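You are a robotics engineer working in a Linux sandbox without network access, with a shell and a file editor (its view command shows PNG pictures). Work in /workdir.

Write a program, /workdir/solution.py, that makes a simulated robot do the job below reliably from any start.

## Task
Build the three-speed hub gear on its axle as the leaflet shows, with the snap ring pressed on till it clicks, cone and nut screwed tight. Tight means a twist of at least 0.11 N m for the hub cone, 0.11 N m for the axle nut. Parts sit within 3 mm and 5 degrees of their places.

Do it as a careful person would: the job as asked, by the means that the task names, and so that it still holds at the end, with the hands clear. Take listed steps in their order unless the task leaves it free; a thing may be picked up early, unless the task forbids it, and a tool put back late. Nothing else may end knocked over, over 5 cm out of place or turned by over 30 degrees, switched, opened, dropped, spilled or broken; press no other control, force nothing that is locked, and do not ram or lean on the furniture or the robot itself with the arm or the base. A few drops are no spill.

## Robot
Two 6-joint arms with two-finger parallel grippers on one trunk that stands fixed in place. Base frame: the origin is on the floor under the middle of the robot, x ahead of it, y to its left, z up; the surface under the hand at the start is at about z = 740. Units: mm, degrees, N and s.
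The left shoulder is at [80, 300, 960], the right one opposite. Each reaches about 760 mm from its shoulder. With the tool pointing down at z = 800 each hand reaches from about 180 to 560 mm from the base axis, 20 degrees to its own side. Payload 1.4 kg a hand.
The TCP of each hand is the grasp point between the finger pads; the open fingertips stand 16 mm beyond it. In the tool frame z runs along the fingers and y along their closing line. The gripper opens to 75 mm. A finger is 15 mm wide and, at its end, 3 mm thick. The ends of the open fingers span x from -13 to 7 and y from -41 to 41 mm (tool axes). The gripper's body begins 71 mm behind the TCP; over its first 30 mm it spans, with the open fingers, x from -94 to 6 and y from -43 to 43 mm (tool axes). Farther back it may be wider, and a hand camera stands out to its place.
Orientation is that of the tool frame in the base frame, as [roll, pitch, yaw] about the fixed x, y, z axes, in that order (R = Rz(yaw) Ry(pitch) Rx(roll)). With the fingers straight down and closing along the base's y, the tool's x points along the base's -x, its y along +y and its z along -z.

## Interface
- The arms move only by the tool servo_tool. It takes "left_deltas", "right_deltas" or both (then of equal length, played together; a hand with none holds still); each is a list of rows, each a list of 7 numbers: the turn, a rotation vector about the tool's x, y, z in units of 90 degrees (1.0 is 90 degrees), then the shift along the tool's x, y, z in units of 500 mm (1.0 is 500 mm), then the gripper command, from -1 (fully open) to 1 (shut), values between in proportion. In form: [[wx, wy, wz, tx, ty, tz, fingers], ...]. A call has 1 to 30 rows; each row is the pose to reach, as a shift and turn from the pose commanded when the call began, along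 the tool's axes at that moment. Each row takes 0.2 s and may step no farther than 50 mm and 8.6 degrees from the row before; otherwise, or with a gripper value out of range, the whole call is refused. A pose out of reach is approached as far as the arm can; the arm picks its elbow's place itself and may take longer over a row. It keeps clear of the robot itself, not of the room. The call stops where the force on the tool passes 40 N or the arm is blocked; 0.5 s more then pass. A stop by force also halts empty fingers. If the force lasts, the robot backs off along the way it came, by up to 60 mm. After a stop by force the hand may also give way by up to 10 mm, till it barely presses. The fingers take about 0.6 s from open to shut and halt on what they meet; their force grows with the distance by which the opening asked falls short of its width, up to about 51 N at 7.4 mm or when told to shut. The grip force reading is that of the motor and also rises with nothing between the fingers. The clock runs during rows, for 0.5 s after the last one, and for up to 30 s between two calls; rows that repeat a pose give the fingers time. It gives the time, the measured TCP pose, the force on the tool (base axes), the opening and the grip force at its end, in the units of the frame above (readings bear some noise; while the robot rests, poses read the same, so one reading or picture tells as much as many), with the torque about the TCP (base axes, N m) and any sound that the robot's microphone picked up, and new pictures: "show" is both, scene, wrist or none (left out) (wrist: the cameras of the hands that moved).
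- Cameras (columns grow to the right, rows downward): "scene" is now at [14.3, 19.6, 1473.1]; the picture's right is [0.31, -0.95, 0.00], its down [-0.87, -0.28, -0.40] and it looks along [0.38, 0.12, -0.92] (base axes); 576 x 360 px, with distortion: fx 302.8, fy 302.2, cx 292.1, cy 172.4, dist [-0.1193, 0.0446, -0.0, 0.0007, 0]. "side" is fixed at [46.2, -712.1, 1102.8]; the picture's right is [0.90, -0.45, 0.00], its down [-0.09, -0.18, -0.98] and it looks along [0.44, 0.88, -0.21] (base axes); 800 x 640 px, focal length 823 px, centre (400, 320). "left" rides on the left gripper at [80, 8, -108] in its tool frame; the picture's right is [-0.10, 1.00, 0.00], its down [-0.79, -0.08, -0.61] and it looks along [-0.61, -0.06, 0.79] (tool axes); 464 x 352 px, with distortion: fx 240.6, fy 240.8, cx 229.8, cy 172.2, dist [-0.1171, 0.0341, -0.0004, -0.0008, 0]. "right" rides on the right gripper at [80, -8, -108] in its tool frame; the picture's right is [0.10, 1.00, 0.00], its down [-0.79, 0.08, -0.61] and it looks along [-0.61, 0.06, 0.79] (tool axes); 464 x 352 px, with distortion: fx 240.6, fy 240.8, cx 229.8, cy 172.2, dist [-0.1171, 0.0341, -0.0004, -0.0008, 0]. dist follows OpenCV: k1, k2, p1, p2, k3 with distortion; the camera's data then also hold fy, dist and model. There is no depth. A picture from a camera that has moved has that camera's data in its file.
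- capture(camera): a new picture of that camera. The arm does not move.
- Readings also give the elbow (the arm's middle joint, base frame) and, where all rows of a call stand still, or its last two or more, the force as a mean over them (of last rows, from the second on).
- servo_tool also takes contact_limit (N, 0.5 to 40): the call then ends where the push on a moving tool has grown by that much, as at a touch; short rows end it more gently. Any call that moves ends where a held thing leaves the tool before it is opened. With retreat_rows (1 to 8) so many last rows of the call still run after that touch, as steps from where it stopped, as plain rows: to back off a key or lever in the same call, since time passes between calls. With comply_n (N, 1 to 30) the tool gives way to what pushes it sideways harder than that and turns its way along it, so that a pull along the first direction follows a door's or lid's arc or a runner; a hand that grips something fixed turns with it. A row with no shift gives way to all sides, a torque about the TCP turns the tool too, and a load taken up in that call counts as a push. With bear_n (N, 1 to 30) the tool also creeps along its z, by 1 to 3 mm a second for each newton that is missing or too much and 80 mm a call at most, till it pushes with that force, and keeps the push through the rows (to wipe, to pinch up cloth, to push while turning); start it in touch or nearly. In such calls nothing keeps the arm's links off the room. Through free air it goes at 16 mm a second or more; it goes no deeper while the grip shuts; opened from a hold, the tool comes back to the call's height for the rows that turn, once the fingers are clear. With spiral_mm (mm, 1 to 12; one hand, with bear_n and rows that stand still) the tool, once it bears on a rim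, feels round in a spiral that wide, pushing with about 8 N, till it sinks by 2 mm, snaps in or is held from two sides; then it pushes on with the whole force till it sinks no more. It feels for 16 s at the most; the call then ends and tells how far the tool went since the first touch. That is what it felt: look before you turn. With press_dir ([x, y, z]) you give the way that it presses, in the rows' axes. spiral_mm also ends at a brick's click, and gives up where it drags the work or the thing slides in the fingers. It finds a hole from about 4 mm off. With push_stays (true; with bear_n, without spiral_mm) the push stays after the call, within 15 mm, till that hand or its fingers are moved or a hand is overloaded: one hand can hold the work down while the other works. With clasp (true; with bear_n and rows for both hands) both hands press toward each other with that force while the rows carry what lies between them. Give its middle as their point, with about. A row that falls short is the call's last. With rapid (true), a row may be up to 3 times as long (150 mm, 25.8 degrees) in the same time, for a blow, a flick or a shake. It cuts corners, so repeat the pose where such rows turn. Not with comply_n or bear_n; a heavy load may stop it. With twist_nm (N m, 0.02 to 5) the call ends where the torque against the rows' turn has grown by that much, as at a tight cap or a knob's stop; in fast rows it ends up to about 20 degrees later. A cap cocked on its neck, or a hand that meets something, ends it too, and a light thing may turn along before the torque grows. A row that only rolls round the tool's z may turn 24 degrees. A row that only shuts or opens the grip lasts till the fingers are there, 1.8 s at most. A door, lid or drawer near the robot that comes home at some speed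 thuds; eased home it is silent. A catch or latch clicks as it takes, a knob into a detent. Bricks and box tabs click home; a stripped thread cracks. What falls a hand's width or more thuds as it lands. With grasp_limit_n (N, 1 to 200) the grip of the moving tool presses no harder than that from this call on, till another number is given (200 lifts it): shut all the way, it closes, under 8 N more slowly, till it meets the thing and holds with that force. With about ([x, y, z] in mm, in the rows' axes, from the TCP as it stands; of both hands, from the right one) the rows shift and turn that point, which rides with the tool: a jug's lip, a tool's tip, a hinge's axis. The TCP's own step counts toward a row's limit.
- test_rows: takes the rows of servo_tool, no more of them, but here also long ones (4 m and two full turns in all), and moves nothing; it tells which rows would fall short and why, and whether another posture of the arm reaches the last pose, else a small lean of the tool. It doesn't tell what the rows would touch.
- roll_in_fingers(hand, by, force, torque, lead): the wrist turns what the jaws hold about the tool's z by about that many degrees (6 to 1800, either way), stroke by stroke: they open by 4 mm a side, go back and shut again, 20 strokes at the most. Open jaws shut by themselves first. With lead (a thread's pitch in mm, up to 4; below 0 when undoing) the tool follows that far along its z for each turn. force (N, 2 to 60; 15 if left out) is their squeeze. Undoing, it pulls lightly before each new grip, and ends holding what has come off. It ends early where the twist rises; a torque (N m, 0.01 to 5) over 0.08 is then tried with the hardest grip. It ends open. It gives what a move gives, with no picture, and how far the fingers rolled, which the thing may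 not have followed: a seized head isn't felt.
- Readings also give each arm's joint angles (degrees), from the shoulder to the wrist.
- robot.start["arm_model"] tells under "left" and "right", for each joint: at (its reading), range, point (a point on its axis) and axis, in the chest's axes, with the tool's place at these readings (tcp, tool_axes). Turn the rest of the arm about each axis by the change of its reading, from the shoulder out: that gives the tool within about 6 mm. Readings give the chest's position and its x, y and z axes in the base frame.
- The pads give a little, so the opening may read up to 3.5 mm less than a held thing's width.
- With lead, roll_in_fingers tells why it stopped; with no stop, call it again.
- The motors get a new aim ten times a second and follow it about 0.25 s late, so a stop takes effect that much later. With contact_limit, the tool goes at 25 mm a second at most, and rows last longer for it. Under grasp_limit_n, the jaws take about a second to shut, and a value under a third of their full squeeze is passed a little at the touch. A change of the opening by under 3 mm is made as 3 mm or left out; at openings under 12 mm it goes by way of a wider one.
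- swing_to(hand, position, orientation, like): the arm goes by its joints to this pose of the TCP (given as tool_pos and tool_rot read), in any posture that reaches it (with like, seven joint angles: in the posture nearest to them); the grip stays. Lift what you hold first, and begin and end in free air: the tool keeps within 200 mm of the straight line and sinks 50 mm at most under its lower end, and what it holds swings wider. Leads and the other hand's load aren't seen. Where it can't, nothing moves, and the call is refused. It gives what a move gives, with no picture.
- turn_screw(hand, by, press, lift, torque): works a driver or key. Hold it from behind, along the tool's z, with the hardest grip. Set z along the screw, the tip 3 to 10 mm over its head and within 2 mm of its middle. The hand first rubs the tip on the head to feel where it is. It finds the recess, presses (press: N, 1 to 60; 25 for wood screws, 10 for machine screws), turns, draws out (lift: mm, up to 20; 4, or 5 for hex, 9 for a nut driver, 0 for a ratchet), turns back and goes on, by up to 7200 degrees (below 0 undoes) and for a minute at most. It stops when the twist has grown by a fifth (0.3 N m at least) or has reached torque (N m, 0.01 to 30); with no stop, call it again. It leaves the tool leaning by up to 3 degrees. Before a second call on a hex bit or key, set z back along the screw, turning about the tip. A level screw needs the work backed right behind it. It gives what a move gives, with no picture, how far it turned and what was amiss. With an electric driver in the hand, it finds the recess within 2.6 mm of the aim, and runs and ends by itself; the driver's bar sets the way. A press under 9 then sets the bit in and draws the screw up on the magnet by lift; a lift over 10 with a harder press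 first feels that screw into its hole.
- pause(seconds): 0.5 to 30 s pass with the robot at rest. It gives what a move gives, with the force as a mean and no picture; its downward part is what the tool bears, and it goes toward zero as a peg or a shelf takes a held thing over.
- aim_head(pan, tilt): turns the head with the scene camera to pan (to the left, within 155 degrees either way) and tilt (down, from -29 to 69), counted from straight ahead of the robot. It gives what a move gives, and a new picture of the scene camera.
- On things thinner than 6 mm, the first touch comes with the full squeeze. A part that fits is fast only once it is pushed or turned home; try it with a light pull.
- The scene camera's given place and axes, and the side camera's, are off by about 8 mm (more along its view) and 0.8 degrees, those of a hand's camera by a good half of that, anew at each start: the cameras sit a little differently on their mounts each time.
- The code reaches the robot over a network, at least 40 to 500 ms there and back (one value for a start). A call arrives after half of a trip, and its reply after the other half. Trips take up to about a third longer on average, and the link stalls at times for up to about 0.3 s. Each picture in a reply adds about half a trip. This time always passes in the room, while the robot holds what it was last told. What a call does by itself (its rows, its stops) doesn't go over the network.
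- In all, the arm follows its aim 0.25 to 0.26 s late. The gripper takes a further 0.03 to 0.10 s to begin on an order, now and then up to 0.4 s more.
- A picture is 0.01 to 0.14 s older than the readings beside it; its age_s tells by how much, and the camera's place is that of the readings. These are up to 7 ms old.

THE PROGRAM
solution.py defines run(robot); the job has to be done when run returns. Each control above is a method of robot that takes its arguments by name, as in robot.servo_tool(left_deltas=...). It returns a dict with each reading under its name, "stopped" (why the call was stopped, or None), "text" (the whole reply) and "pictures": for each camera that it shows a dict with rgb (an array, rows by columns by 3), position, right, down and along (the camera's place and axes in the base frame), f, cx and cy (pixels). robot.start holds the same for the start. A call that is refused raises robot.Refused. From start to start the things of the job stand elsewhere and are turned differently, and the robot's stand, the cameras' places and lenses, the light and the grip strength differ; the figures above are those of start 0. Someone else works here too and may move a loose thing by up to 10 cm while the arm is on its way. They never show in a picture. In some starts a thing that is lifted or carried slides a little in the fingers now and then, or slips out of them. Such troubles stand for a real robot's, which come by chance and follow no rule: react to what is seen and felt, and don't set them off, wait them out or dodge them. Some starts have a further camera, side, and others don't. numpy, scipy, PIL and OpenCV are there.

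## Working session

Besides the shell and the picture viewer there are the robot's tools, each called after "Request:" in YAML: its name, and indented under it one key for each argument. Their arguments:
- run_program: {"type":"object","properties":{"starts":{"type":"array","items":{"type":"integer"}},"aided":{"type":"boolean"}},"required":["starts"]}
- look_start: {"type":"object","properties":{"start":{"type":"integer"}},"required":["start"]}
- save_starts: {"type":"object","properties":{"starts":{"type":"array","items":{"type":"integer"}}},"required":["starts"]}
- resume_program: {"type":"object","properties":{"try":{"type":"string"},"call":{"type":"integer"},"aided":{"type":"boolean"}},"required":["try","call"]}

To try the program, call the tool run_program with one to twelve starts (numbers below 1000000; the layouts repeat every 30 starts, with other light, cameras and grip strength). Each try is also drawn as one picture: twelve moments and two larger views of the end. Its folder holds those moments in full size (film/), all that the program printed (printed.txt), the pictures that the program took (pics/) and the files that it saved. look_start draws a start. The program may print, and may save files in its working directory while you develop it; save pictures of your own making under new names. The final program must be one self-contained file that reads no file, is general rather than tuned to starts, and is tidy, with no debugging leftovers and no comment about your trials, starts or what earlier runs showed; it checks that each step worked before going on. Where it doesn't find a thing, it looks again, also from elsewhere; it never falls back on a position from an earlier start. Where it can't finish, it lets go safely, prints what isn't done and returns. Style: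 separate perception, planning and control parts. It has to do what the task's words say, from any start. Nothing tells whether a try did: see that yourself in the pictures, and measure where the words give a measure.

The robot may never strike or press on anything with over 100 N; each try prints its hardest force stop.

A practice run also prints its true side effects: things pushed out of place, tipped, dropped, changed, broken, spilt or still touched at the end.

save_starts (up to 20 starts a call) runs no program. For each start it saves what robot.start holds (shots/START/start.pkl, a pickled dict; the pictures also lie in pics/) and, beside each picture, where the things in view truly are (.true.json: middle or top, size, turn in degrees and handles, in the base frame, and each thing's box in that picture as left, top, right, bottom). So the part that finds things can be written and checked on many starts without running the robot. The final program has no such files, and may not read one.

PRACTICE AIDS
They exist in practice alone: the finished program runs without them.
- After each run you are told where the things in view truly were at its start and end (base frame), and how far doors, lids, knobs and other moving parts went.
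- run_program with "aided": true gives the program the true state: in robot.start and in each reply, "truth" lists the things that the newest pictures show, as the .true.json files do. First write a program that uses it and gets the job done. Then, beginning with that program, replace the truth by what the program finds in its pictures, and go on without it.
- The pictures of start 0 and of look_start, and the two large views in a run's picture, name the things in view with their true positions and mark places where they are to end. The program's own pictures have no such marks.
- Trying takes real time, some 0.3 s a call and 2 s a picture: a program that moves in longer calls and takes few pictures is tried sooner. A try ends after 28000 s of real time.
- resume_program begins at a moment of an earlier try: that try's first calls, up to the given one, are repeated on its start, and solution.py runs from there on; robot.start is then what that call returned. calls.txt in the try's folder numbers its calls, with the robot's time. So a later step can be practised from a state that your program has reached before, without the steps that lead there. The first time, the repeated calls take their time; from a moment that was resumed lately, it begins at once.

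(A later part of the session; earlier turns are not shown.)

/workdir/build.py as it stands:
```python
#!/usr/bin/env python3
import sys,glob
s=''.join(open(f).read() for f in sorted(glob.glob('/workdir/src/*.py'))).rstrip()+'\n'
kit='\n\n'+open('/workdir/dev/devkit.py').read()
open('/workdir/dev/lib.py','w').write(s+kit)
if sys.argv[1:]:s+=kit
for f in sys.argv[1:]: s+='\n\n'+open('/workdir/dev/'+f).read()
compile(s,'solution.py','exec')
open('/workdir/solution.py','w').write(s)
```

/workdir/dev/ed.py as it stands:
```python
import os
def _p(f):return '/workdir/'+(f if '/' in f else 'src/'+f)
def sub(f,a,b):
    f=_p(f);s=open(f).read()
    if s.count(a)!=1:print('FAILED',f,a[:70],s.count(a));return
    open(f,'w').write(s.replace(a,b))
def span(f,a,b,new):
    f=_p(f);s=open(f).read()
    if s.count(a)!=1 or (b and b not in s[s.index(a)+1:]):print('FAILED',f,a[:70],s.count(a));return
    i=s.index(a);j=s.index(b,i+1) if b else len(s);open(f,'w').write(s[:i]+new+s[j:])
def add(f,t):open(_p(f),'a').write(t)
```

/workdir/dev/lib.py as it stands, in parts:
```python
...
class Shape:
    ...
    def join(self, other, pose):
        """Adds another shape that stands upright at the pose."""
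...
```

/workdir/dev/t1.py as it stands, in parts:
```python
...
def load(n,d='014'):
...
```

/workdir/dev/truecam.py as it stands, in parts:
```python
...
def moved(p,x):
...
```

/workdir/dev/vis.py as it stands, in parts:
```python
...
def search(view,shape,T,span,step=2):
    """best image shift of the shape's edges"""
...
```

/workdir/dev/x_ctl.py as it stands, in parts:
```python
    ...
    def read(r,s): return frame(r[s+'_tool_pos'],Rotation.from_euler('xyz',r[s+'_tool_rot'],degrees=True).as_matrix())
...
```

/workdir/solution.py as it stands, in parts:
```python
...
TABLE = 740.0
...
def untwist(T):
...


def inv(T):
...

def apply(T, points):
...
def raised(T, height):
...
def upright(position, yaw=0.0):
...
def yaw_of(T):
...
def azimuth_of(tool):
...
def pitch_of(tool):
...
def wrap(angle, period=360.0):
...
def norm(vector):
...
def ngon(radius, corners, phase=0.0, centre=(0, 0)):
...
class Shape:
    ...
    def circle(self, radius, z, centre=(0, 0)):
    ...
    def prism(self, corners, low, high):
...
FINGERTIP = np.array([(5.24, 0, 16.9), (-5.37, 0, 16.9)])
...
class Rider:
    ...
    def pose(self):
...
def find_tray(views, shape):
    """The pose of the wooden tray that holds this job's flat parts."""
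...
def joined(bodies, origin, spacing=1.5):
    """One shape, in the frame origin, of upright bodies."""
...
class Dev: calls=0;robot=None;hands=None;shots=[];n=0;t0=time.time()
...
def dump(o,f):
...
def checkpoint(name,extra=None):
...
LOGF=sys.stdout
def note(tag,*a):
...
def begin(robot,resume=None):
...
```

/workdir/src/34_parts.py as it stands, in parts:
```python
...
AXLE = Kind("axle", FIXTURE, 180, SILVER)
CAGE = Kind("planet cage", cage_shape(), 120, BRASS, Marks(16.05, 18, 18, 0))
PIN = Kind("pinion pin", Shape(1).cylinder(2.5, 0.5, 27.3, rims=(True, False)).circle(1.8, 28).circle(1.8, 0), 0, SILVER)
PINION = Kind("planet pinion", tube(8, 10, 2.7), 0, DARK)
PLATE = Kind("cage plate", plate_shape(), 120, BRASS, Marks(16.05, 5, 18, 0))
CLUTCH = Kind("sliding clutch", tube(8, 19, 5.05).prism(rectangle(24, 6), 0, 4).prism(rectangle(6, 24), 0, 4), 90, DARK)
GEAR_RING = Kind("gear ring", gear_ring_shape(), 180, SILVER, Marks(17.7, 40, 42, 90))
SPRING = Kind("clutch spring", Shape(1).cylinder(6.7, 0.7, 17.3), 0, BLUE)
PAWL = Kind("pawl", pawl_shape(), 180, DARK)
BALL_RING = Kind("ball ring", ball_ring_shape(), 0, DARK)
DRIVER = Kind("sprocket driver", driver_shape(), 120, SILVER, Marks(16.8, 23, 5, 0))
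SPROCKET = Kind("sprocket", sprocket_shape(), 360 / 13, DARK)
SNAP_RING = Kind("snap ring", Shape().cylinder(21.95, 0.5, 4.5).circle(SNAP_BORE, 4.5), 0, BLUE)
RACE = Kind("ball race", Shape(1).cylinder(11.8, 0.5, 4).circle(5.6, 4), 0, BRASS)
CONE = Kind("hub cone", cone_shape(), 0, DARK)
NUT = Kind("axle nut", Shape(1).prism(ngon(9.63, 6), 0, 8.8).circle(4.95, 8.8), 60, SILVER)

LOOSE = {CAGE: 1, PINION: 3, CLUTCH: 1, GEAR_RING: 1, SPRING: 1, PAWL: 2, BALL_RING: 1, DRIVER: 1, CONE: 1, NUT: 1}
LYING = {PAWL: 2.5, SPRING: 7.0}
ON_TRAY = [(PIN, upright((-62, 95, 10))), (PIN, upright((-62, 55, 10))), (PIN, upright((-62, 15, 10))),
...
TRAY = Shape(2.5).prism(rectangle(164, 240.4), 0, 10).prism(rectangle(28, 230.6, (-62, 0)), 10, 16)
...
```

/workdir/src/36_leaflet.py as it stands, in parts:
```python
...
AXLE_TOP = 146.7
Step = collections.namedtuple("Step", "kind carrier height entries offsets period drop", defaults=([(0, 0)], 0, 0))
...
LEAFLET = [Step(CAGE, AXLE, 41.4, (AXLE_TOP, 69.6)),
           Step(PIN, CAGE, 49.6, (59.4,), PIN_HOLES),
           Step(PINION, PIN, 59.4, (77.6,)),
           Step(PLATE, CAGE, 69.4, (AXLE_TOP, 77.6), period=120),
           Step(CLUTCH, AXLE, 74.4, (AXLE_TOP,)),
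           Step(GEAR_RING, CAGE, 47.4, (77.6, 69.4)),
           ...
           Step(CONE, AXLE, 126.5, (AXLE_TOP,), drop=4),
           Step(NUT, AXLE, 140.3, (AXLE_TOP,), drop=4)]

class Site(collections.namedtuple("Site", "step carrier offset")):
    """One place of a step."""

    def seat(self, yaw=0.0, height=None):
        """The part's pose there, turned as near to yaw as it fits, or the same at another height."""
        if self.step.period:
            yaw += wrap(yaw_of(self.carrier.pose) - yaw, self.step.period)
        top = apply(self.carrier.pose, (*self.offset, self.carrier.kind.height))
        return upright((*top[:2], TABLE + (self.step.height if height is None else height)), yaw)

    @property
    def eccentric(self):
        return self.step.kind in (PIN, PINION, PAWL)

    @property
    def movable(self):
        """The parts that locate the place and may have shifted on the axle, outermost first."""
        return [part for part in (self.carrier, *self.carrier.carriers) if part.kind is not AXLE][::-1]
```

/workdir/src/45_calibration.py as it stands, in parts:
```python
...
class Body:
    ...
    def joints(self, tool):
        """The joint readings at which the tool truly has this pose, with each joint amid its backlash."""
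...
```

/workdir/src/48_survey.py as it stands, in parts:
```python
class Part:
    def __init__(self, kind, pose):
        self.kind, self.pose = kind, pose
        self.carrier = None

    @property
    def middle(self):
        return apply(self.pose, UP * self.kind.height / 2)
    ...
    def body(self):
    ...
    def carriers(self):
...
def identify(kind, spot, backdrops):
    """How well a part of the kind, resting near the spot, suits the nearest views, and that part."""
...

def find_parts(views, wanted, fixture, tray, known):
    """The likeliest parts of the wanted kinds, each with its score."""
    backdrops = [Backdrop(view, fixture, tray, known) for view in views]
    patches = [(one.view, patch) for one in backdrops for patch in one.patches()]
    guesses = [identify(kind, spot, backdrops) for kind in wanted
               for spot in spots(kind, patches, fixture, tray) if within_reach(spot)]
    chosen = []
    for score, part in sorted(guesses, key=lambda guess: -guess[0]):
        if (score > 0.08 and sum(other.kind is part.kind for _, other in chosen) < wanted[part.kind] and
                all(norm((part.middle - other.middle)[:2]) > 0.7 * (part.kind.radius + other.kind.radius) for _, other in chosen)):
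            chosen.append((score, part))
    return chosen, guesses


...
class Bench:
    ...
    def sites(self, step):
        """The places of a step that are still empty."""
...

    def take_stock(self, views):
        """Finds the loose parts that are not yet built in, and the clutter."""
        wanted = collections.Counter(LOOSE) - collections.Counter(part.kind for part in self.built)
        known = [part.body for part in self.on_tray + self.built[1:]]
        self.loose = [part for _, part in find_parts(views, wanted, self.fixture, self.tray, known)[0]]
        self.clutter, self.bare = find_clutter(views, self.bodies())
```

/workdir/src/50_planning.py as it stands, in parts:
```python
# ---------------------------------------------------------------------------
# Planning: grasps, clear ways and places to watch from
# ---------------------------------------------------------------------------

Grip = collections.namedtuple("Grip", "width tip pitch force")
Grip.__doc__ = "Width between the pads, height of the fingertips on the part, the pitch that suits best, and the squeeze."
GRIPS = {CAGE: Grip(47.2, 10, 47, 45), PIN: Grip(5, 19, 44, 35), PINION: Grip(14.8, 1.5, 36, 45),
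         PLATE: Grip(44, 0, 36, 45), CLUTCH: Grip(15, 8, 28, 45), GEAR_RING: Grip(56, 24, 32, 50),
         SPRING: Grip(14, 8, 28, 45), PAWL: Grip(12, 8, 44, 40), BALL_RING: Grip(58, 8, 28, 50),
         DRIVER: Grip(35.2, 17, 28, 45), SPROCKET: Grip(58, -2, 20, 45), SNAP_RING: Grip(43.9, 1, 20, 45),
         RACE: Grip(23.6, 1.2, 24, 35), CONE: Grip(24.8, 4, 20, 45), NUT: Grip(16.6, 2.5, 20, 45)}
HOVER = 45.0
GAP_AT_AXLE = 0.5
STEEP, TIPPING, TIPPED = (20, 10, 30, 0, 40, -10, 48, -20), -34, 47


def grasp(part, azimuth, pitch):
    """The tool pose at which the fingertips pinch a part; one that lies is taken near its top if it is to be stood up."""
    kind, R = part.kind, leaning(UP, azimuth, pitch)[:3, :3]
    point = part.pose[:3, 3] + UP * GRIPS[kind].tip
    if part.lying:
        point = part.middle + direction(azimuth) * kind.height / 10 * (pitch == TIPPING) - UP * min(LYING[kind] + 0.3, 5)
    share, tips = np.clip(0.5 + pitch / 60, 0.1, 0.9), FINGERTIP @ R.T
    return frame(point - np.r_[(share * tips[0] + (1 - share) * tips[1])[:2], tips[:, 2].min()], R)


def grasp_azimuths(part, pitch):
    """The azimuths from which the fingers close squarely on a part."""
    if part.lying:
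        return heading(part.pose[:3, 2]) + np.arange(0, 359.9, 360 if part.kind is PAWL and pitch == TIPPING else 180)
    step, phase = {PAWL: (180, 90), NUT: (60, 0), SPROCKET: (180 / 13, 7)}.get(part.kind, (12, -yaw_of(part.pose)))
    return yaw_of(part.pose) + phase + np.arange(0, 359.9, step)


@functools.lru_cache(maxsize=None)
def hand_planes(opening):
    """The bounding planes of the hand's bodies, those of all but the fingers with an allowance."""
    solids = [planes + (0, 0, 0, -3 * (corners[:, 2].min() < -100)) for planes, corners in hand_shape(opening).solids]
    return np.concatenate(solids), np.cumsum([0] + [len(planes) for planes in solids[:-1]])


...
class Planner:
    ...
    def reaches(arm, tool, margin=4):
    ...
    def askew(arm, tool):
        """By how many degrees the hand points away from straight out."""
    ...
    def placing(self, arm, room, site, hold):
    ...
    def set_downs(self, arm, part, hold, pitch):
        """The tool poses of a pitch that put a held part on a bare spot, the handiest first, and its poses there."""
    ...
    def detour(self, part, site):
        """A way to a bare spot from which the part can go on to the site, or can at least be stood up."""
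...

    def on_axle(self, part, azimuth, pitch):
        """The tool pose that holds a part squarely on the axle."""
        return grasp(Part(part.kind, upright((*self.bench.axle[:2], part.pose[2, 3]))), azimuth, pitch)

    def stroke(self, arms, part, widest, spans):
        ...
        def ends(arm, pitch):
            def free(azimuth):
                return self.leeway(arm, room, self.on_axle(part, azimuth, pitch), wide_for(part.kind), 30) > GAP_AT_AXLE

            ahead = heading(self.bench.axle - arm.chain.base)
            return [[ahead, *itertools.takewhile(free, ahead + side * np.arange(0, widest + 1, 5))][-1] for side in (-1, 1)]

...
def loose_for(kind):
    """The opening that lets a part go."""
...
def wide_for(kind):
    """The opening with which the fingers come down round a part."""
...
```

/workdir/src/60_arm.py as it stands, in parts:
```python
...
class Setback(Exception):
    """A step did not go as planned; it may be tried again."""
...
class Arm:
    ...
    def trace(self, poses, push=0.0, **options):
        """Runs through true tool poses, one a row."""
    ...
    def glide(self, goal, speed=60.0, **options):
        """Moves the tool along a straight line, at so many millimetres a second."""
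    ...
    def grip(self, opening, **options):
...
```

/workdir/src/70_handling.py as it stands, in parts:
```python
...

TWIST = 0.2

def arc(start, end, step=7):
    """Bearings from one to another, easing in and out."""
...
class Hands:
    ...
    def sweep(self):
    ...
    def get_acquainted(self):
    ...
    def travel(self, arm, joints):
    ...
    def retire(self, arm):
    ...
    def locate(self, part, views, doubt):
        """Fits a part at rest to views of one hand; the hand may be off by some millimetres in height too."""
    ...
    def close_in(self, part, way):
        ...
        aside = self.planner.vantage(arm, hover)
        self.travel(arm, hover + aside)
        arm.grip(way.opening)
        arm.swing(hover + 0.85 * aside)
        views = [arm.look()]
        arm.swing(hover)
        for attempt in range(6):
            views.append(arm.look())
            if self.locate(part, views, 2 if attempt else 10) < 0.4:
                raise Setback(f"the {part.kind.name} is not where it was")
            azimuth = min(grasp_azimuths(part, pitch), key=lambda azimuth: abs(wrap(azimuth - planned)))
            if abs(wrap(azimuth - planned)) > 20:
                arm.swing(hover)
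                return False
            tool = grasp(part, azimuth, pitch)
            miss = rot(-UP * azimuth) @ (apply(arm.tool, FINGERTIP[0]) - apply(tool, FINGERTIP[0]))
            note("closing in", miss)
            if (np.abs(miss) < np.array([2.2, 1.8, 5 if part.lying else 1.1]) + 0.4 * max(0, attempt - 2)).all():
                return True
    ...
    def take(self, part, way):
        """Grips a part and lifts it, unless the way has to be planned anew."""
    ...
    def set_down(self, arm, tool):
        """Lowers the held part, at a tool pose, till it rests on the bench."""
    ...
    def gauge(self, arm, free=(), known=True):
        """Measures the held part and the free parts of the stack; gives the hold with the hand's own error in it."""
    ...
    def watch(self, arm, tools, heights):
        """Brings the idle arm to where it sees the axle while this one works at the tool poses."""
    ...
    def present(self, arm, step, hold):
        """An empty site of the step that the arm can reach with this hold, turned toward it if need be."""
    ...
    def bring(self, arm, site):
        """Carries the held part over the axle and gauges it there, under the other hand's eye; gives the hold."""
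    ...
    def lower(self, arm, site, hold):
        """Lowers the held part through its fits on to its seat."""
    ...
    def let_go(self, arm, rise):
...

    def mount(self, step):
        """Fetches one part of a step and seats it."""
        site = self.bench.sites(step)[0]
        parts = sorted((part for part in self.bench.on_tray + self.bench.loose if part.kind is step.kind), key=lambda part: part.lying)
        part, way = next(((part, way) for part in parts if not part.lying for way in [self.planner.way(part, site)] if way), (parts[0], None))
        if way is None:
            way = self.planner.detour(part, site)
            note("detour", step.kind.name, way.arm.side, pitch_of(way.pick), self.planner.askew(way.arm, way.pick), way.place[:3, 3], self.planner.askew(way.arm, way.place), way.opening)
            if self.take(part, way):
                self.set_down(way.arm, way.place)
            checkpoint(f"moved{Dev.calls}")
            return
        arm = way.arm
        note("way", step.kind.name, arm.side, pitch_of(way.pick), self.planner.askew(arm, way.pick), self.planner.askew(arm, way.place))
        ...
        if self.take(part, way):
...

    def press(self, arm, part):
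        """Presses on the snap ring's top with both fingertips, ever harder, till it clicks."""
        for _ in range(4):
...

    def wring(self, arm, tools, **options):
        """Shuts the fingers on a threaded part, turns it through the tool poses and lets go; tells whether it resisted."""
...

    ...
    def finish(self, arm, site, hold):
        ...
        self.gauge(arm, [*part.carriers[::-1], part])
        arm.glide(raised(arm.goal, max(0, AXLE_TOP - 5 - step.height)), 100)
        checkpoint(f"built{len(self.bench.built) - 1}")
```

```bash
cd /workdir; cat > /tmp/e.py <<'E'
from ed import *
sub('34_parts.py','prism(ngon(9.63, 6), 0, 8.8).circle(4.95, 8.8)','prism(ngon(9.85, 6), 0, 8.6).circle(5.2, 8.6)')
sub('50_planning.py','NUT: Grip(16.6, 2.5','NUT: Grip(17, 2.5')
sub('36_leaflet.py',"Step(NUT, AXLE, 140.3, (AXLE_TOP,), drop=4)","Step(NUT, AXLE, 142.3, (AXLE_TOP,), drop=6)")
sub('48_survey.py','''        self.carrier = None

    @property
    def middle''','''        self.carrier = self.site = None
        self.doubted = self.secured = False

    @property
    def middle''')
sub('48_survey.py','''def find_parts(views, wanted, fixture, tray, known):
    """The likeliest parts of the wanted kinds, each with its score."""''','''def find_parts(views, wanted, fixture, tray, known, hints=()):
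    """The likeliest parts of the wanted kinds, each with its score; the hints are parts that may be where they were."""''')
sub('48_survey.py','''    chosen = []
    for score''','''    guesses += [identify(part.kind, part.pose[:3, 3], backdrops) for part in hints]
    chosen = []
    for score''')
span('48_survey.py','    def take_stock(self, views):','        self.clutter, self.bare = find_clutter','''    def follow_tray(self, views):
        """Finds the tray anew, should it have been moved."""
        tray = find_tray(views, joined([(TRAY, self.tray)] + [part.body for part in self.on_tray], self.tray, 2.5))
        if norm(untwist(inv(self.tray) @ tray) * (1, 1, 1, 0, 0, 2)) > 6:
            for part in self.on_tray:
                part.pose = tray @ inv(self.tray) @ part.pose
            self.tray = tray

    def take_stock(self, views):
        """Finds the loose parts that are not yet built in, and the clutter."""
        doubted = [part for part in self.on_tray if part.doubted]
        self.on_tray = [part for part in self.on_tray if not part.doubted]
        placed = self.on_tray + self.built[1:]
        wanted = PARTS_LIST - collections.Counter(part.kind for part in placed)
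        self.loose = []
        for score, part in find_parts(views, wanted, self.fixture, self.tray, [part.body for part in placed], doubted)[0]:
            note("stock", part.kind.name, score, part.middle, part.lying, yaw_of(part.pose))
            stayed = [one for one in doubted if one.kind is part.kind and norm(one.middle - part.middle) < 8 and not part.lying]
            if stayed:
                self.on_tray.append(Part(part.kind, stayed[0].pose))
            else:
                self.loose.append(part)
''')
sub('34_parts.py','''LOOSE = {CAGE: 1, PINION: 3, CLUTCH: 1, GEAR_RING: 1, SPRING: 1, PAWL: 2, BALL_RING: 1, DRIVER: 1, CONE: 1, NUT: 1}
LYING = {PAWL: 2.5, SPRING: 7.0}''','''PARTS_LIST = collections.Counter({CAGE: 1, PIN: 3, PINION: 3, PLATE: 1, CLUTCH: 1, GEAR_RING: 1, SPRING: 1, PAWL: 2,
                                  BALL_RING: 1, DRIVER: 1, SPROCKET: 1, SNAP_RING: 1, RACE: 1, CONE: 1, NUT: 1})
LYING = {PAWL: 2.5, SPRING: 7.0, PIN: 2.5, PINION: 7.8}''')
sub('60_arm.py','''    @property
    def clicked''','''    @property
    def gripping(self):
        return self.asked_opening == 0 and self.opening > 1.5

    @property
    def clicked''')
sub('70_handling.py','''            if self.locate(part, views, 2 if attempt else 10) < 0.4:
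''','''            if self.locate(part, views, 2 if attempt else 10) < 0.4:
                part.doubted = True
''')
span('70_handling.py','    def mount(self, step):','    def press(self','''    def fetch(self, step):
        """Takes a part of the step, or else moves it to where it can be taken."""
        site = self.bench.sites(step)[0]
        parts = sorted((part for part in self.bench.on_tray + self.bench.loose if part.kind is step.kind), key=lambda part: part.lying)
        if not parts:
            raise Setback(f"the {step.kind.name} was not found")
        part, way = next(((part, way) for part in parts if not part.lying for way in [self.planner.way(part, site)] if way), (parts[0], None))
        if way is None:
            way = self.planner.detour(part, site)
            note("detour", step.kind.name, way.arm.side, pitch_of(way.pick), self.planner.askew(way.arm, way.pick), way.place[:3, 3], self.planner.askew(way.arm, way.place), way.opening)
            if self.take(part, way):
                self.set_down(way.arm, way.place)
            return
        note("way", step.kind.name, way.arm.side, pitch_of(way.pick), self.planner.askew(way.arm, way.pick), self.planner.askew(way.arm, way.place))
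        self.present(way.arm, step, inv(way.pick) @ part.pose)
        self.take(part, way)

    def seat(self, arm, step):
        """Brings the held part to a site of the step and lets it go there."""
        part, room = arm.load, self.planner.room([arm.load])
        site = next((site for site in self.bench.sites(step) if self.planner.placing(arm, room, site, arm.hold) is not None), None)
        if site is None:
            raise Setback(f"the {step.kind.name} is held so that it cannot be seated")
        hold = self.bring(arm, site)
        checkpoint(f"over{len(self.bench.built)}", (arm, site, hold))
        arm.heard = ""
        self.lower(arm, site, hold)
        self.let_go(arm, 25)
        part.site, part.carrier = site, site.carrier if site.eccentric or step.period else None
        self.bench.built.append(part)
        self.secure(arm, part)

    def put_aside(self, arm):
        """Sets the held part down on a bare spot, as nearly upright as its hold allows."""
        axis = arm.hold[:3, 2]
        pitch = np.clip(math.degrees(math.atan2(-axis[0], -axis[2])), TIPPING, TIPPED)
        note("aside", pitch, axis)
        place = next(self.planner.set_downs(arm, arm.load, arm.hold, pitch), None)
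        if place is None:
            raise Setback(f"there is no room to set the {arm.load.kind.name} down")
        self.set_down(arm, place[0])

    def back_out(self, arm):
        """Lifts a hand straight out of whatever it was at, with its part if it still has that."""
        if not arm.gripping:
            arm.load = None
        elif arm.load is None:
            arm.grip(arm.opening + 10)
        tool, arm.trim = arm.goal, np.zeros(6)
        points = apply(tool, FINGERTIP if arm.load is None else np.r_[FINGERTIP, apply(arm.hold, np.concatenate(arm.load.kind.shape.hulls))])
        clear = TABLE + (AXLE_TOP + 12 if norm((points[0] - self.bench.axle)[:2]) < 70 else 70)
        rises = list(itertools.takewhile(lambda rise: self.planner.reaches(arm, raised(tool, rise), 1), np.arange(5, clear - points[:, 2].min() + 5, 5)))
        if rises:
            arm.glide(raised(tool, rises[-1]), 40)

    def look_round(self):
        """Looks at the whole bench anew."""
        for arm in self.arms:
            self.retire(arm)
        views = self.sweep()
        dump(views, f"sweep{Dev.calls}.pkl")
        self.bench.follow_tray(views)
        self.bench.take_stock(views)

    def come_to(self, part):
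        """Brings an open hand to just above a part on the axle, under the other hand's eye; gives that hand's arm."""
        arm, pitch, low, high = self.planner.stroke(self.planner.by_nearness(), self.bench.built[-1], 0, [0])
        tool = raised(self.planner.on_axle(part, low, pitch), 25)
        above = raised(tool, max(0, TABLE + AXLE_TOP - 5 - part.pose[2, 3]))
        self.retire(arm.other)
        self.travel(arm, arm.body.joints(above))
        arm.grip(loose_for(part.kind))
        self.watch(arm, [above, tool], (30, part.pose[2, 3] - TABLE, AXLE_TOP + 20))
        self.background.blockers.append(part.body)
        arm.glide(tool)
        return arm

''')
span('70_handling.py','    def wring(self','        arm.glide(raised(arm.goal, max(0, AXLE_TOP - 5 - step.height)), 100)','''    def wring(self, arm, part, tools):
        """Shuts the fingers on a threaded part, turns it through the tool poses and lets go; tells whether it resisted."""
        arm.grip(0, grasp_limit_n=60)
        if not -3.6 < arm.opening - GRIPS[part.kind].width < 3.2:
            raise Setback(f"the fingers missed the {part.kind.name}")
        try:
            arm.trace(tools, 3, twist_nm=TWIST)
            resisted = False
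        except Setback:
            resisted = True
        note("wrung", resisted, wrap(azimuth_of(arm.tool) - azimuth_of(tools[0])), arm.opening)
        part.pose = upright(part.pose[:3, 3], azimuth_of(arm.tool))
        arm.trace([arm.tool] * 2)
        arm.grip(wide_for(part.kind))
        return resisted

    def screw(self, part, seat):
        """Turns a part down its thread, stroke by stroke, till it is tight at the height of its seat."""
        arm, pitch, low, high = self.planner.stroke(self.planner.by_nearness(), part, 80, [150, 120, 90, 60])
        tool = functools.partial(self.planner.on_axle, part, pitch=pitch)
        note("screw", arm.side, pitch, low, high)
        self.retire(arm.other)
        self.travel(arm, arm.body.joints(raised(tool(high), 30)))
        self.watch(arm, [tool(azimuth) for azimuth in np.linspace(low, high, 5)] + [tool((low + high) / 2)], (30, seat, AXLE_TOP + 10))
        self.background.blockers.append(part.body)
        arm.grip(wide_for(part.kind))
        arm.glide(tool(high), 30)
        resisted = 0
        for stroke in range(round(4500 / (high - low))):
            start = high - (high + 3 - yaw_of(part.pose)) % 60 + 3 if part.kind is NUT else high
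            arm.trace([raised(tool(azimuth), 1) for azimuth in arc(azimuth_of(arm.goal), start)] + [tool(start)] * 2)
            if stroke % 4 == 0 or resisted == 2:
                self.gauge(arm, [part])
            if resisted == 2 and part.pose[2, 3] - TABLE < seat + 1.5:
                return arm
            resisted = min(2, resisted + 1) * self.wring(arm, part, [tool(azimuth) for azimuth in arc(start, low, 3 if resisted else 7)])
        raise Setback(f"the {part.kind.name} does not screw down")

    def secure(self, arm, part):
        """Presses or screws home the part that was just let go, if it needs that, and makes sure that it sits right."""
        step = part.site.step
        if part.kind in (CONE, NUT):
            arm = self.screw(part, step.height - step.drop)
        else:
            if part.kind is SNAP_RING and not any(one.clicked for one in self.arms):
                self.press(arm, part)
            part.pose = part.site.seat(yaw_of(part.pose), step.height - step.drop)
            self.gauge(arm, [*part.carriers[::-1], part])
        part.secured = True
''')
sub('70_handling.py','max(0, AXLE_TOP - 5 - step.height)), 100)','max(0, AXLE_TOP - 5 - step.height) + 25 * (part.kind in (CONE, NUT))), 100)')
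sub('70_handling.py','TWIST = 0.2','TWIST = 0.25')
sub('50_planning.py','''    def on_axle(self''','''    def by_nearness(self):
        return sorted(self.arms, key=lambda arm: norm((arm.chain.base - self.bench.axle)[:2]))

    def on_axle(self''')
sub('50_planning.py','''            return [[ahead, *itertools.takewhile(free, ahead + side * np.arange(0, widest + 1, 5))][-1] for side in (-1, 1)]''','''            return [[np.nan, *itertools.takewhile(free, ahead + side * np.arange(0, widest + 1, 5))][-1] for side in (-1, 1)]''')
open('/workdir/src/80_job.py','w').write('''# ---------------------------------------------------------------------------
# Control: the job
# ---------------------------------------------------------------------------

class Job:
    """Works through the leaflet, and gets over setbacks on the way."""

    def __init__(self, hands):
        self.hands = hands
        self.failures = 0

    @property
    def holder(self):
        return next((arm for arm in self.hands.arms if arm.load is not None), None)

    def done(self, step):
        bench = self.hands.bench
        return bench is not None and not bench.sites(step) and all(part.secured for part in bench.built if part.kind is step.kind)

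    def advance(self, step):
        """Does the next thing that the step needs."""
        hands, newest = self.hands, self.hands.bench.built[-1]
        if self.holder:
            hands.seat(self.holder, step)
        elif newest.kind is step.kind and not newest.secured:
            hands.secure(hands.come_to(newest), newest)
        else:
            hands.fetch(step)

    def recover(self):
        """Frees the hands and, unless the part is still held, looks where things are now."""
        for arm in self.hands.arms:
            self.hands.back_out(arm)
        self.failures += 1
        if self.holder and self.failures % 2 == 0:
            self.hands.put_aside(self.holder)
        elif not self.holder:
            self.hands.look_round()

    def carry_out(self, step):
        upset, self.failures = False, 0
        for _ in range(30):
            if self.done(step):
                return
            try:
                if upset:
                    self.recover()
                    checkpoint(f"recovered{Dev.calls}")
                upset = False
                self.advance(step)
            except Setback as setback:
                note("SETBACK", str(setback))
                checkpoint(f"setback{Dev.calls}")
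                upset = True
                if self.failures >= 4:
                    break
        raise Setback(f"the {step.kind.name} could not be fitted")
''')
E
cd dev; PYTHONPATH=. python /tmp/e.py; cd ..
cat > dev/x1.py <<'E'
import resource
def run(robot):
    h=begin(robot);job=Job(h)
    try:
        h.get_acquainted();note('axle',h.bench.axle,'rss',resource.getrusage(0).ru_maxrss//1024);checkpoint('survey')
        for step in LEAFLET:job.carry_out(step)
        for arm in h.arms:h.retire(arm)
        note('DONE')
    except Exception:
        traceback.print_exc(file=LOGF,limit=-4)
    note('rss',resource.getrusage(0).ru_maxrss//1024,'cpu',time.process_time())
E
./build.py x1.py; python -m pyflakes solution.py 2>/dev/null | head; sed -n '/def secure/,$p' src/70_handling.py; cat src/45_calibration.py | sed -n 1,126p | grep -n "view" | head -30
```

```text
    def secure(self, arm, part):
        """Presses or screws home the part that was just let go, if it needs that, and makes sure that it sits right."""
        step = part.site.step
        if part.kind in (CONE, NUT):
            arm = self.screw(part, step.height - step.drop)
        else:
            if part.kind is SNAP_RING and not any(one.clicked for one in self.arms):
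                self.press(arm, part)
            part.pose = part.site.seat(yaw_of(part.pose), step.height - step.drop)
            self.gauge(arm, [*part.carriers[::-1], part])
        part.secured = True
        arm.glide(raised(arm.goal, max(0, AXLE_TOP - 5 - step.height) + 25 * (part.kind in (CONE, NUT))), 100)
        checkpoint(f"built{len(self.bench.built) - 1}")
74:        views = [View(picture, self.mount) for picture in pictures]
75:        for view in views:
76:            view.slack = 0.05
80:            shift = np.median([match(view, fingers, guess, 33, step=2)[0] for view in views], axis=0)
81:            guess = shifted(guess, self.mount[:3, :2] @ shift * (norm(self.mount[:3, 3]) + depth) / views[0].focal[0])
82:            fits.append(fit(fingers, guess, spread(5, 0.5, about=self.mount[:3, 3]), views, reaches=(8, 6, 4, 3, 2, 2)))
98:    def add(self, view, landmark, found):
99:        """Takes in a fit of a landmark to one view."""
103:        self.sightings.append(Sighting(*view.own[:2], landmark, inv(view.pose) @ found.pose, weight))
```

```bash
cd /workdir; cat > /tmp/e.py <<'E'
from ed import *
sub('70_handling.py','''        arm.heard = ""
''','''        arm.heard = arm.other.heard = ""
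''')
E
cd dev; PYTHONPATH=. python /tmp/e.py; cd ..; ./build.py x1.py; free -m
cat > dev/lg.py <<'E'
#!/usr/bin/env python3
"""lg.py RUNPREFIX : one-screen summary of each try"""
import sys,glob,re
for d in sorted(glob.glob(f'/workdir/runs/{sys.argv[1]}*')):
    try:L=open(d+'/log.txt').read().splitlines()
    except Exception:continue
    built=[l for l in L if l.startswith('checkpoint built')]
    ent={}
    for l in L:
        m=re.search(r'ENTER ([a-z ]+) [\d.]+ \[',l)
        if m:ent[m[1]]=ent.get(m[1],0)+1
    print('==',d.split('/')[-1],built[-1][11:] if built else '-','DONE' if any(' DONE' in l for l in L) else '', 'enters',' '.join(f'{k.split()[-1]}:{v}' for k,v in ent.items()))
    for l in L:
        if re.search('SETBACK|REFUSED|Error|detour|aside|rss|TEXT|Setback:',l) or 'SHORT' in l and 'torque grew' not in l:print('  ',l.strip()[:150])
E
chmod +x dev/lg.py
```

```text
               total        used        free      shared  buff/cache   available
Mem:            3984         363        3605          13         240        3620
Swap:              0           0           0
```

Request:
run_program:
  starts: [1,2,5,6]

```text
start 1: the program ran to its end; ended at 1189 s after 700 calls; force stops 0; side effects: pedal frame was pushed out of place; pedal frame is still touched; picture: runs/056_start1/film.png
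truly, at the start (base frame, mm): planet cage middle [572.0, 182.0, 749.0], turned -8.0 degrees; pinion pin middle [519.0, -59.0, 764.0], turned -91.0 degrees; planet pinion middle [473.0, 349.0, 745.0], turned -81.0 degrees; pinion pin middle [518.0, -99.0, 764.0], turned -91.0 degrees; planet pinion middle [537.0, 116.0, 745.0], turned 142.0 degrees; pinion pin middle [517.0, -139.0, 764.0], turned -91.0 degrees; planet pinion middle [410.0, 172.0, 745.0], turned 109.0 degrees; cage plate middle [575.0, -75.0, 762.0], turned -51.0 degrees; sliding clutch middle [307.0, 317.0, 749.0], turned -84.0 degrees; gear ring middle [399.0, -34.0, 760.0], turned 84.0 degrees; clutch spring middle [445.0, 178.0, 749.0], turned 21.0 degrees; pawl middle [376.0, 57.0, 747.0], turned -54.0 degrees; pawl middle [303.0, -143.0, 747.0], turned 113.0 degrees; ball ring middle [578.0, 284.0, 750.0], turned 7.0 degrees; sprocket driver middle [596.0, 62.0, 754.0], turned 52.0 degrees; sprocket middle [594.0, -160.0, 762.0], turned -81.0 degrees
truly, at the end (base frame, mm): planet cage middle [458.0, 80.0, 791.0], turned 149.0 degrees; pinion pin middle [474.0, 80.0, 804.0], turned 107.0 degrees; planet pinion middle [473.0, 349.0, 745.0], turned -81.0 degrees; pinion pin middle [450.0, 94.0, 804.0], turned 163.0 degrees; planet pinion middle [537.0, 116.0, 745.0], turned 142.0 degrees; pinion pin middle [517.0, -139.0, 764.0], turned -91.0 degrees; planet pinion middle [410.0, 172.0, 745.0], turned 109.0 degrees; cage plate middle [575.0, -75.0, 762.0], turned -51.0 degrees; sliding clutch middle [307.0, 317.0, 749.0], turned -84.0 degrees; gear ring middle [399.0, -34.0, 760.0], turned 84.0 degrees; clutch spring middle [445.0, 178.0, 749.0], turned 21.0 degrees; pawl middle [376.0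, 57.0, 747.0], turned -54.0 degrees; pawl middle [303.0, -143.0, 747.0], turned 113.0 degrees; ball ring middle [578.0, 284.0, 750.0], turned 7.0 degrees; sprocket driver middle [596.0, 62.0, 754.0], turned 52.0 degrees; sprocket middle [594.0, -160.0, 762.0], turned -81.0 degrees

start 2: the program ran to its end; ended at 1567 s after 1110 calls; force stops 1, the hardest at 40 N; side effects: none; picture: runs/056_start2/film.png
truly, at the start (base frame, mm): planet cage middle [395.0, 32.0, 749.0], turned -176.0 degrees; pinion pin middle [373.0, -157.0, 764.0], turned -98.0 degrees; planet pinion middle [292.0, -167.0, 745.0], turned 90.0 degrees; pinion pin middle [368.0, -197.0, 764.0], turned -98.0 degrees; planet pinion middle [585.0, 96.0, 745.0], turned 103.0 degrees; pinion pin middle [362.0, -237.0, 764.0], turned -98.0 degrees; planet pinion middle [334.0, 294.0, 745.0], turned 16.0 degrees; cage plate middle [428.0, -181.0, 762.0], turned -58.0 degrees; sliding clutch middle [422.0, 237.0, 749.0], turned 72.0 degrees; gear ring middle [291.0, -40.0, 760.0], turned -23.0 degrees; clutch spring middle [553.0, -96.0, 749.0], turned -45.0 degrees; pawl middle [510.0, -65.0, 747.0], turned 67.0 degrees; pawl middle [276.0, -253.0, 747.0], turned 149.0 degrees; ball ring middle [404.0, 162.0, 750.0], turned -35.0 degrees; sprocket driver middle [309.0, 71.0, 754.0], turned -140.0 degrees; sprocket middle [436.0, -267.0, 762.0], turned -88.0 degrees
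truly, at the end (base frame, mm): planet cage middle [408.0, -70.0, 791.0], turned 178.0 degrees; pinion pin middle [407.0, -86.0, 804.0], turned -43.0 degrees; planet pinion middle [313.0, -214.0, 745.0], turned 98.0 degrees; pinion pin middle [422.0, -62.0, 804.0], turned 116.0 degrees; planet pinion middle [585.0, 96.0, 745.0], turned 103.0 degrees; pinion pin middle [395.0, -62.0, 804.0], turned -138.0 degrees; planet pinion middle [423.0, -62.0, 805.0], turned -118.0 degrees; cage plate middle [428.0, -181.0, 762.0], turned -58.0 degrees; gear ring middle [291.0, -40.0, 760.0], turned -23.0 degrees; clutch spring middle [553.0, -96.0, 749.0], turned -45.0 degrees; pawl middle [510.0, -65.0, 747.0], turned 67.0 degrees; pawl middle [276.0, -253.0, 747.0], turned 149.0 degrees; ball ring middle [404.0, 162.0, 750.0], turned -35.0 degrees; sprocket driver middle [309.0, 71.0, 754.0], turned -140.0 degrees; sprocket middle [436.0, -267.0, 762.0], turned -88.0 degrees; hub ball race middle [392.0, -342.0, 762.0], turned -98.0 degrees

start 5: the program ran to its end; ended at 1819 s after 1312 calls; force stops 0; side effects: pedal tread0 tipped; pedal tread0 was pushed out of place; picture: runs/056_start5/film.png
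truly, at the start (base frame, mm): planet cage middle [480.0, 249.0, 749.0], turned 31.0 degrees; pinion pin middle [463.0, -105.0, 764.0], turned -91.0 degrees; planet pinion middle [306.0, 267.0, 745.0], turned 30.0 degrees; pinion pin middle [462.0, -145.0, 764.0], turned -91.0 degrees; planet pinion middle [575.0, 312.0, 745.0], turned 115.0 degrees; pinion pin middle [461.0, -185.0, 764.0], turned -91.0 degrees; planet pinion middle [625.0, 331.0, 745.0], turned 138.0 degrees; cage plate middle [520.0, -122.0, 762.0], turned -51.0 degrees; sliding clutch middle [384.0, -52.0, 749.0], turned 173.0 degrees; gear ring middle [454.0, 114.0, 760.0], turned -36.0 degrees; clutch spring middle [391.0, -97.0, 749.0], turned -20.0 degrees; pawl middle [605.0, -48.0, 747.0], turned -37.0 degrees; pawl middle [696.0, -207.0, 747.0], turned 92.0 degrees; ball ring middle [606.0, 216.0, 750.0], turned 131.0 degrees; sprocket driver middle [369.0, 89.0, 754.0], turned 82.0 degrees; sprocket middle [538.0, -207.0, 762.0], turned -81.0 degrees
truly, at the end (base frame, mm): planet cage middle [508.0, -20.0, 791.0], turned 43.0 degrees; pinion pin middle [503.0, -35.0, 804.0], turned -47.0 degrees; planet pinion middle [524.0, -16.0, 805.0], turned 152.0 degrees; pinion pin middle [498.0, -8.0, 804.0], turned -149.0 degrees; planet pinion middle [503.0, -34.0, 805.0], turned 180.0 degrees; pinion pin middle [524.0, -16.0, 804.0], turned 89.0 degrees; planet pinion middle [498.0, -8.0, 805.0], turned 89.0 degrees; cage plate middle [508.0, -20.0, 812.0], turned -82.0 degrees; sliding clutch middle [508.0, -20.0, 824.0], turned -178.0 degrees; gear ring middle [509.0, -19.0, 808.0], turned 109.0 degrees; clutch spring middle [508.0, -20.0, 843.0], turned -7.0 degrees; pawl middle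 [492.0, -25.0, 829.0], turned -67.0 degrees; pawl middle [525.0, -14.0, 829.0], turned -73.0 degrees; ball ring middle [508.0, -20.0, 832.0], turned 108.0 degrees; sprocket driver middle [508.0, -19.0, 846.0], turned 69.0 degrees; sprocket middle [373.0, -4.0, 742.0], turned -39.0 degrees

start 6: the program ran to its end; ended at 3684 s after 2198 calls; force stops 0; side effects: none; picture: runs/056_start6/film.png
truly, at the start (base frame, mm): planet cage middle [683.0, 88.0, 749.0], turned -172.0 degrees; pinion pin middle [451.0, -70.0, 764.0], turned -94.0 degrees; planet pinion middle [456.0, 74.0, 745.0], turned 14.0 degrees; pinion pin middle [449.0, -110.0, 764.0], turned -94.0 degrees; planet pinion middle [569.0, 125.0, 745.0], turned -54.0 degrees; pinion pin middle [446.0, -150.0, 764.0], turned -94.0 degrees; planet pinion middle [542.0, 181.0, 745.0], turned 137.0 degrees; cage plate middle [507.0, -89.0, 762.0], turned -54.0 degrees; sliding clutch middle [620.0, 93.0, 749.0], turned -128.0 degrees; gear ring middle [664.0, -39.0, 760.0], turned -9.0 degrees; clutch spring middle [630.0, -222.0, 749.0], turned -59.0 degrees; pawl middle [341.0, -162.0, 747.0], turned 148.0 degrees; pawl middle [313.0, -228.0, 747.0], turned -96.0 degrees; ball ring middle [542.0, 275.0, 750.0], turned 133.0 degrees; sprocket driver middle [349.0, -36.0, 754.0], turned 69.0 degrees; sprocket middle [522.0, -174.0, 762.0], turned -84.0 degrees
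truly, at the end (base frame, mm): planet cage middle [508.0, 30.0, 791.0], turned -171.0 degrees; pinion pin middle [493.0, 35.0, 804.0], turned -66.0 degrees; planet pinion middle [493.0, 35.0, 805.0], turned 8.0 degrees; pinion pin middle [520.0, 40.0, 804.0], turned 174.0 degrees; planet pinion middle [519.0, 40.0, 805.0], turned -166.0 degrees; pinion pin middle [510.0, 14.0, 804.0], turned 48.0 degrees; planet pinion middle [510.0, 15.0, 805.0], turned -111.0 degrees; cage plate middle [508.0, 30.0, 812.0], turned -49.0 degrees; sliding clutch middle [508.0, 30.0, 824.0], turned -146.0 degrees; gear ring middle [508.0, 30.0, 808.0], turned 72.0 degrees; clutch spring middle [508.0, 30.0, 843.0], turned -37.0 degrees; pawl middle [524.0, 25.0, 829.0], turned -109.0 degrees; pawl middle [491.0, 35.0, 829.0], turned 74.0 degrees; ball ring middle [508.0, 30.0, 832.0], turned 100.0 degrees; sprocket driver middle [508.0, 30.0, 846.0], turned 86.0 degrees; sprocket middle [509.0, 31.0, 849.0], turned -33.0 degrees
```

```bash
cd /workdir; dev/lg.py 056
```

```text
== 056_start1 built3 call 370 t 292  enters cage:3 pin:2
   c82 axle [439.1  77.7 740. ] rss 351
   c176 SETBACK the fingers missed the pinion pin
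   c413 SETBACK the fingers do not get round the pinion pin
   c510 SETBACK the pinion pin is not where it was
   c602 SETBACK the pinion pin is not where it was
   c700 SETBACK the pinion pin is not where it was
   <run_path>.Setback: the pinion pin could not be fitted
   c700 rss 355 cpu 104.7
== 056_start2 built5 call 1081 t 911  enters cage:2 pin:29 pinion:1
   c82 axle [416.3 -65.6 740. ] rss 349
   SHORT 344 stopped stopped in row 5 (right hand): the force on the tool passed its limit at 40 N (the readings are from after the stop); the commanded 
   c344 SETBACK the right arm stopped: stopped in row 5 (right hand): the force on the tool passed its limit at 40 N (the readings are from after the sto
   c551 SETBACK the pinion pin does not go in
   c552 aside 47.0 [-0.8  0.  -0.6]
   c709 SETBACK the left arm has no clear way
   c791 SETBACK the left arm has no clear way
   c871 SETBACK the left arm has no clear way
   c951 SETBACK the left arm has no clear way
   c1110 SETBACK the planet pinion is not where it was
   <run_path>.Setback: the planet pinion could not be fitted
   c1110 rss 361 cpu 146.7
== 056_start5 built15 call 1019 t 944  enters cage:2 pin:3 pinion:3 plate:4 clutch:2 ring:2 spring:1 pawl:4 ring:1 driver:2 sprocket:3
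   c82 axle [505.4 -17.5 740. ] rss 351
   c1072 SETBACK the parts at the axle do not look as they should
   SHORT 1102 right hand out of reach, approached as far as the arm can row 2 (row 2: joint 4 at its end (1 is at the shoulder); short by 21.0 mm and 6.0
   TEXT 1102 right hand out of reach, approached as far as the arm can: row 2 (row 2: joint 4 at its end (1 is at the shoulder); short by 21.0 mm and 6.0
   c1102 SETBACK the right arm stopped: out of reach
   c1102 aside -8.3 [ 0.1  0.  -1. ]
   c1137 SETBACK the fingers do not get round the sprocket
   c1229 SETBACK the sprocket is not where it was
   c1312 SETBACK the sprocket was not found
   <run_path>.Setback: the sprocket could not be fitted
   c1312 rss 351 cpu 124.2
== 056_start6 built18 call 1874 t 1723  enters cage:2 pin:52 pinion:3 plate:2 clutch:1 ring:2 spring:1 pawl:2 ring:1 driver:2 sprocket:3 ring:1 race:2
   c82 axle [508.9  37.4 740. ] rss 344
   c510 SETBACK the pinion pin does not go in
   c814 SETBACK the pinion pin does not go in
   c815 aside 46.1 [-0.7  0.  -0.7]
   c1368 detour pawl right 10.0 -16.3 [395.1  51.1 765.6] 0.0 28
   c1439 SETBACK the fingers missed the pawl
   TEXT 1816 heard: snap
   c1874 SETBACK there is no way to take the hub cone
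   c1958 SETBACK there is no way to take the hub cone
   c2038 SETBACK there is no way to take the hub cone
   c2118 SETBACK there is no way to take the hub cone
   c2198 SETBACK there is no way to take the hub cone
   <run_path>.Setback: the hub cone could not be fitted
   c2198 rss 344 cpu 211.8
```

```bash
cd /workdir; grep -v "lined" runs/056_start1/log.txt | cut -c1-170 | sed -n '1,16p;30,75p'
```

```text
   c82 stock planet cage 0.6 [551.3 180.9 749. ] False 0.0
   c82 stock hub cone 0.6 [353.6 246.6 746.8] False 0.0
   c82 stock clutch spring 0.5 [424.7 177.  748.6] False 0.0
   c82 stock axle nut 0.5 [398.5  26.5 744.3] False 0.0
   c82 stock gear ring 0.5 [379.9 -36.8 760. ] False 0.0
   c82 stock sprocket driver 0.5 [576.7  60.9 753. ] False 0.0
   c82 stock planet pinion 0.5 [516.8 115.3 745. ] False 0.0
   c82 stock ball ring 0.5 [557.  283.2 750. ] False 0.0
   c82 stock planet pinion 0.5 [452.6 347.6 745. ] False 0.0
   c82 stock planet pinion 0.4 [390.8 170.6 745. ] False 0.0
   c82 stock sliding clutch 0.4 [287.9 313.9 749.5] False 0.0
   c82 stock pawl 0.2 [357.5  54.4 747. ] False 135.0
   c82 stock pawl 0.2 [ 283.1 -147.2  747. ] False 112.5
   c82 axle [439.1  77.7 740. ] rss 351
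checkpoint survey call 82 t 88
   c82 way planet cage left 47.0 1.7 2.4
[6 c126] gauge planet cage 0.72 [ -0.7  -0.  148. ] tilt [-0.2  0.1] yaw -55.1 | [0.75 0.72] 0.87 [13.8 -0.1 23.7]
[7 c130] gauge planet cage 0.71 [ -0.8   1.  155. ] tilt [-0.1 -0.1] yaw -57.1 | [0.76 0.71] 0.87 [13.8 -0.  23.6]
   c133 ENTER planet cage 146.7 [-1.5  0.1 -3.4] [-0.9, 1.0, -1.8]
[8 c136] gauge planet cage 0.7 [ -1.1   1.  143.6] tilt [-0.  0.] yaw -60.1 | [0.75 0.7 ] 0.89 [13.8  0.  23.6]
[9 c140] gauge planet cage 0.66 [-0.9  1.2 71.7] tilt [-0.1  0.1] yaw -60.4 | [0.69 0.66] 0.85 [14.1  0.  23.1]
   c143 ENTER planet cage 69.6 [-1.   0.3 -2.2] [-0.8, 0.0, 0.4]
[10 c146] gauge planet cage 0.65 [ 0.   1.9 67.7] tilt [-0.1  0.3] yaw -60.9 | [0.68 0.65] 0.88 [14.1 -0.  23.2]
   c150 SEAT planet cage [ 0.1 -0.4  1.3] [0.0, -0.4, 0.4]
[11 c156] gauge planet cage 0.68 [ 0.4  0.  41.3] tilt [-0.1  0.3] yaw -58.4 | [0.66 0.68] 0.88 
checkpoint built1 call 157 t 141
   c157 way pinion pin left 44.0 3.5 3.7
[12 c168] locate pinion pin 0.47 [  49.2 -134.5    9.2] tilt [0.  0.1] yaw -1.2 [0.47]
   c168 closing in [14.2  4.7 47.5]
[13 c172] locate pinion pin 0.41 [  44.5 -132.    12.2] tilt [0.  0.3] yaw -1.2 [0.41]
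   c172 closing in [ 4.5  1.  13.7]
[14 c175] locate pinion pin 0.42 [  43.9 -131.8   13. ] tilt [0.2 0.5] yaw -1.5 [0.42]
   c175 closing in [-0.3  1.1 -1. ]
   c176 gripped 0.0 5
   c176 SETBACK the fingers missed the pinion pin
checkpoint setback176 call 176 t 151
   c259 stock clutch spring 0.6 [425.7 177.1 748.6] False 0.0
   c259 stock hub cone 0.6 [353.7 245.9 746.8] False 0.0
   c259 stock axle nut 0.5 [398.7  26.1 744.3] False 0.0
   c259 stock gear ring 0.5 [380.1 -36.8 760. ] False 0.0
   c259 stock sprocket driver 0.5 [577.3  60.9 753. ] False 0.0
   c259 stock ball ring 0.5 [557.4 283.5 750. ] False 0.0
   c259 stock planet pinion 0.5 [516.9 114.6 745. ] False 0.0
   c259 stock planet pinion 0.5 [453.  347.2 745. ] False 0.0
   c259 stock planet pinion 0.5 [391.2 170.3 745. ] False 0.0
   c259 stock sliding clutch 0.4 [287.5 314.  749.5] False 0.0
   c259 stock pawl 0.2 [357.6  54.1 747. ] False 135.0
   c259 stock pawl 0.2 [ 283.2 -146.6  747. ] False 112.5
checkpoint recovered259 call 259 t 208
   c259 way pinion pin left 44.0 16.2 -0.1
[15 c268] locate pinion pin 0.7 [  54.7 -136.1   12.8] tilt [0.2 0.6] yaw -1.5 [0.7]
   c268 closing in [-11.4  -0.   44.8]
[16 c272] locate pinion pin 0.78 [  55.5 -134.6   12.8] tilt [0.2 0.7] yaw -1.5 [0.78]
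   c272 closing in [-1.4 -1.6 14.6]
[17 c275] locate pinion pin 0.62 [  56.3 -135.1   13.2] tilt [0.2 0.6] yaw -1.5 [0.62]
   c275 closing in [-2.3  0.8 -2.5]
[18 c278] locate pinion pin 0.62 [  56.  -135.2   13.2] tilt [0.2 0.6] yaw -1.4 [0.62]
   c278 closing in [ 0.4  0.3 -0. ]
   c279 gripped 3.6 5
[19 c290] gauge pinion pin 0.7 [-13.3  -5.3 155.8] tilt [0.3 0.1] yaw 23.8 | [0.69 0.76 0.7 ] 0.97 [20.1 -0.2 32.4] [  0.1   0.1  41.  -57.5]
   c290 hold [20.1 -0.2 32.4] [17.7  0.  31.2]
checkpoint over2 call 290 t 232
```

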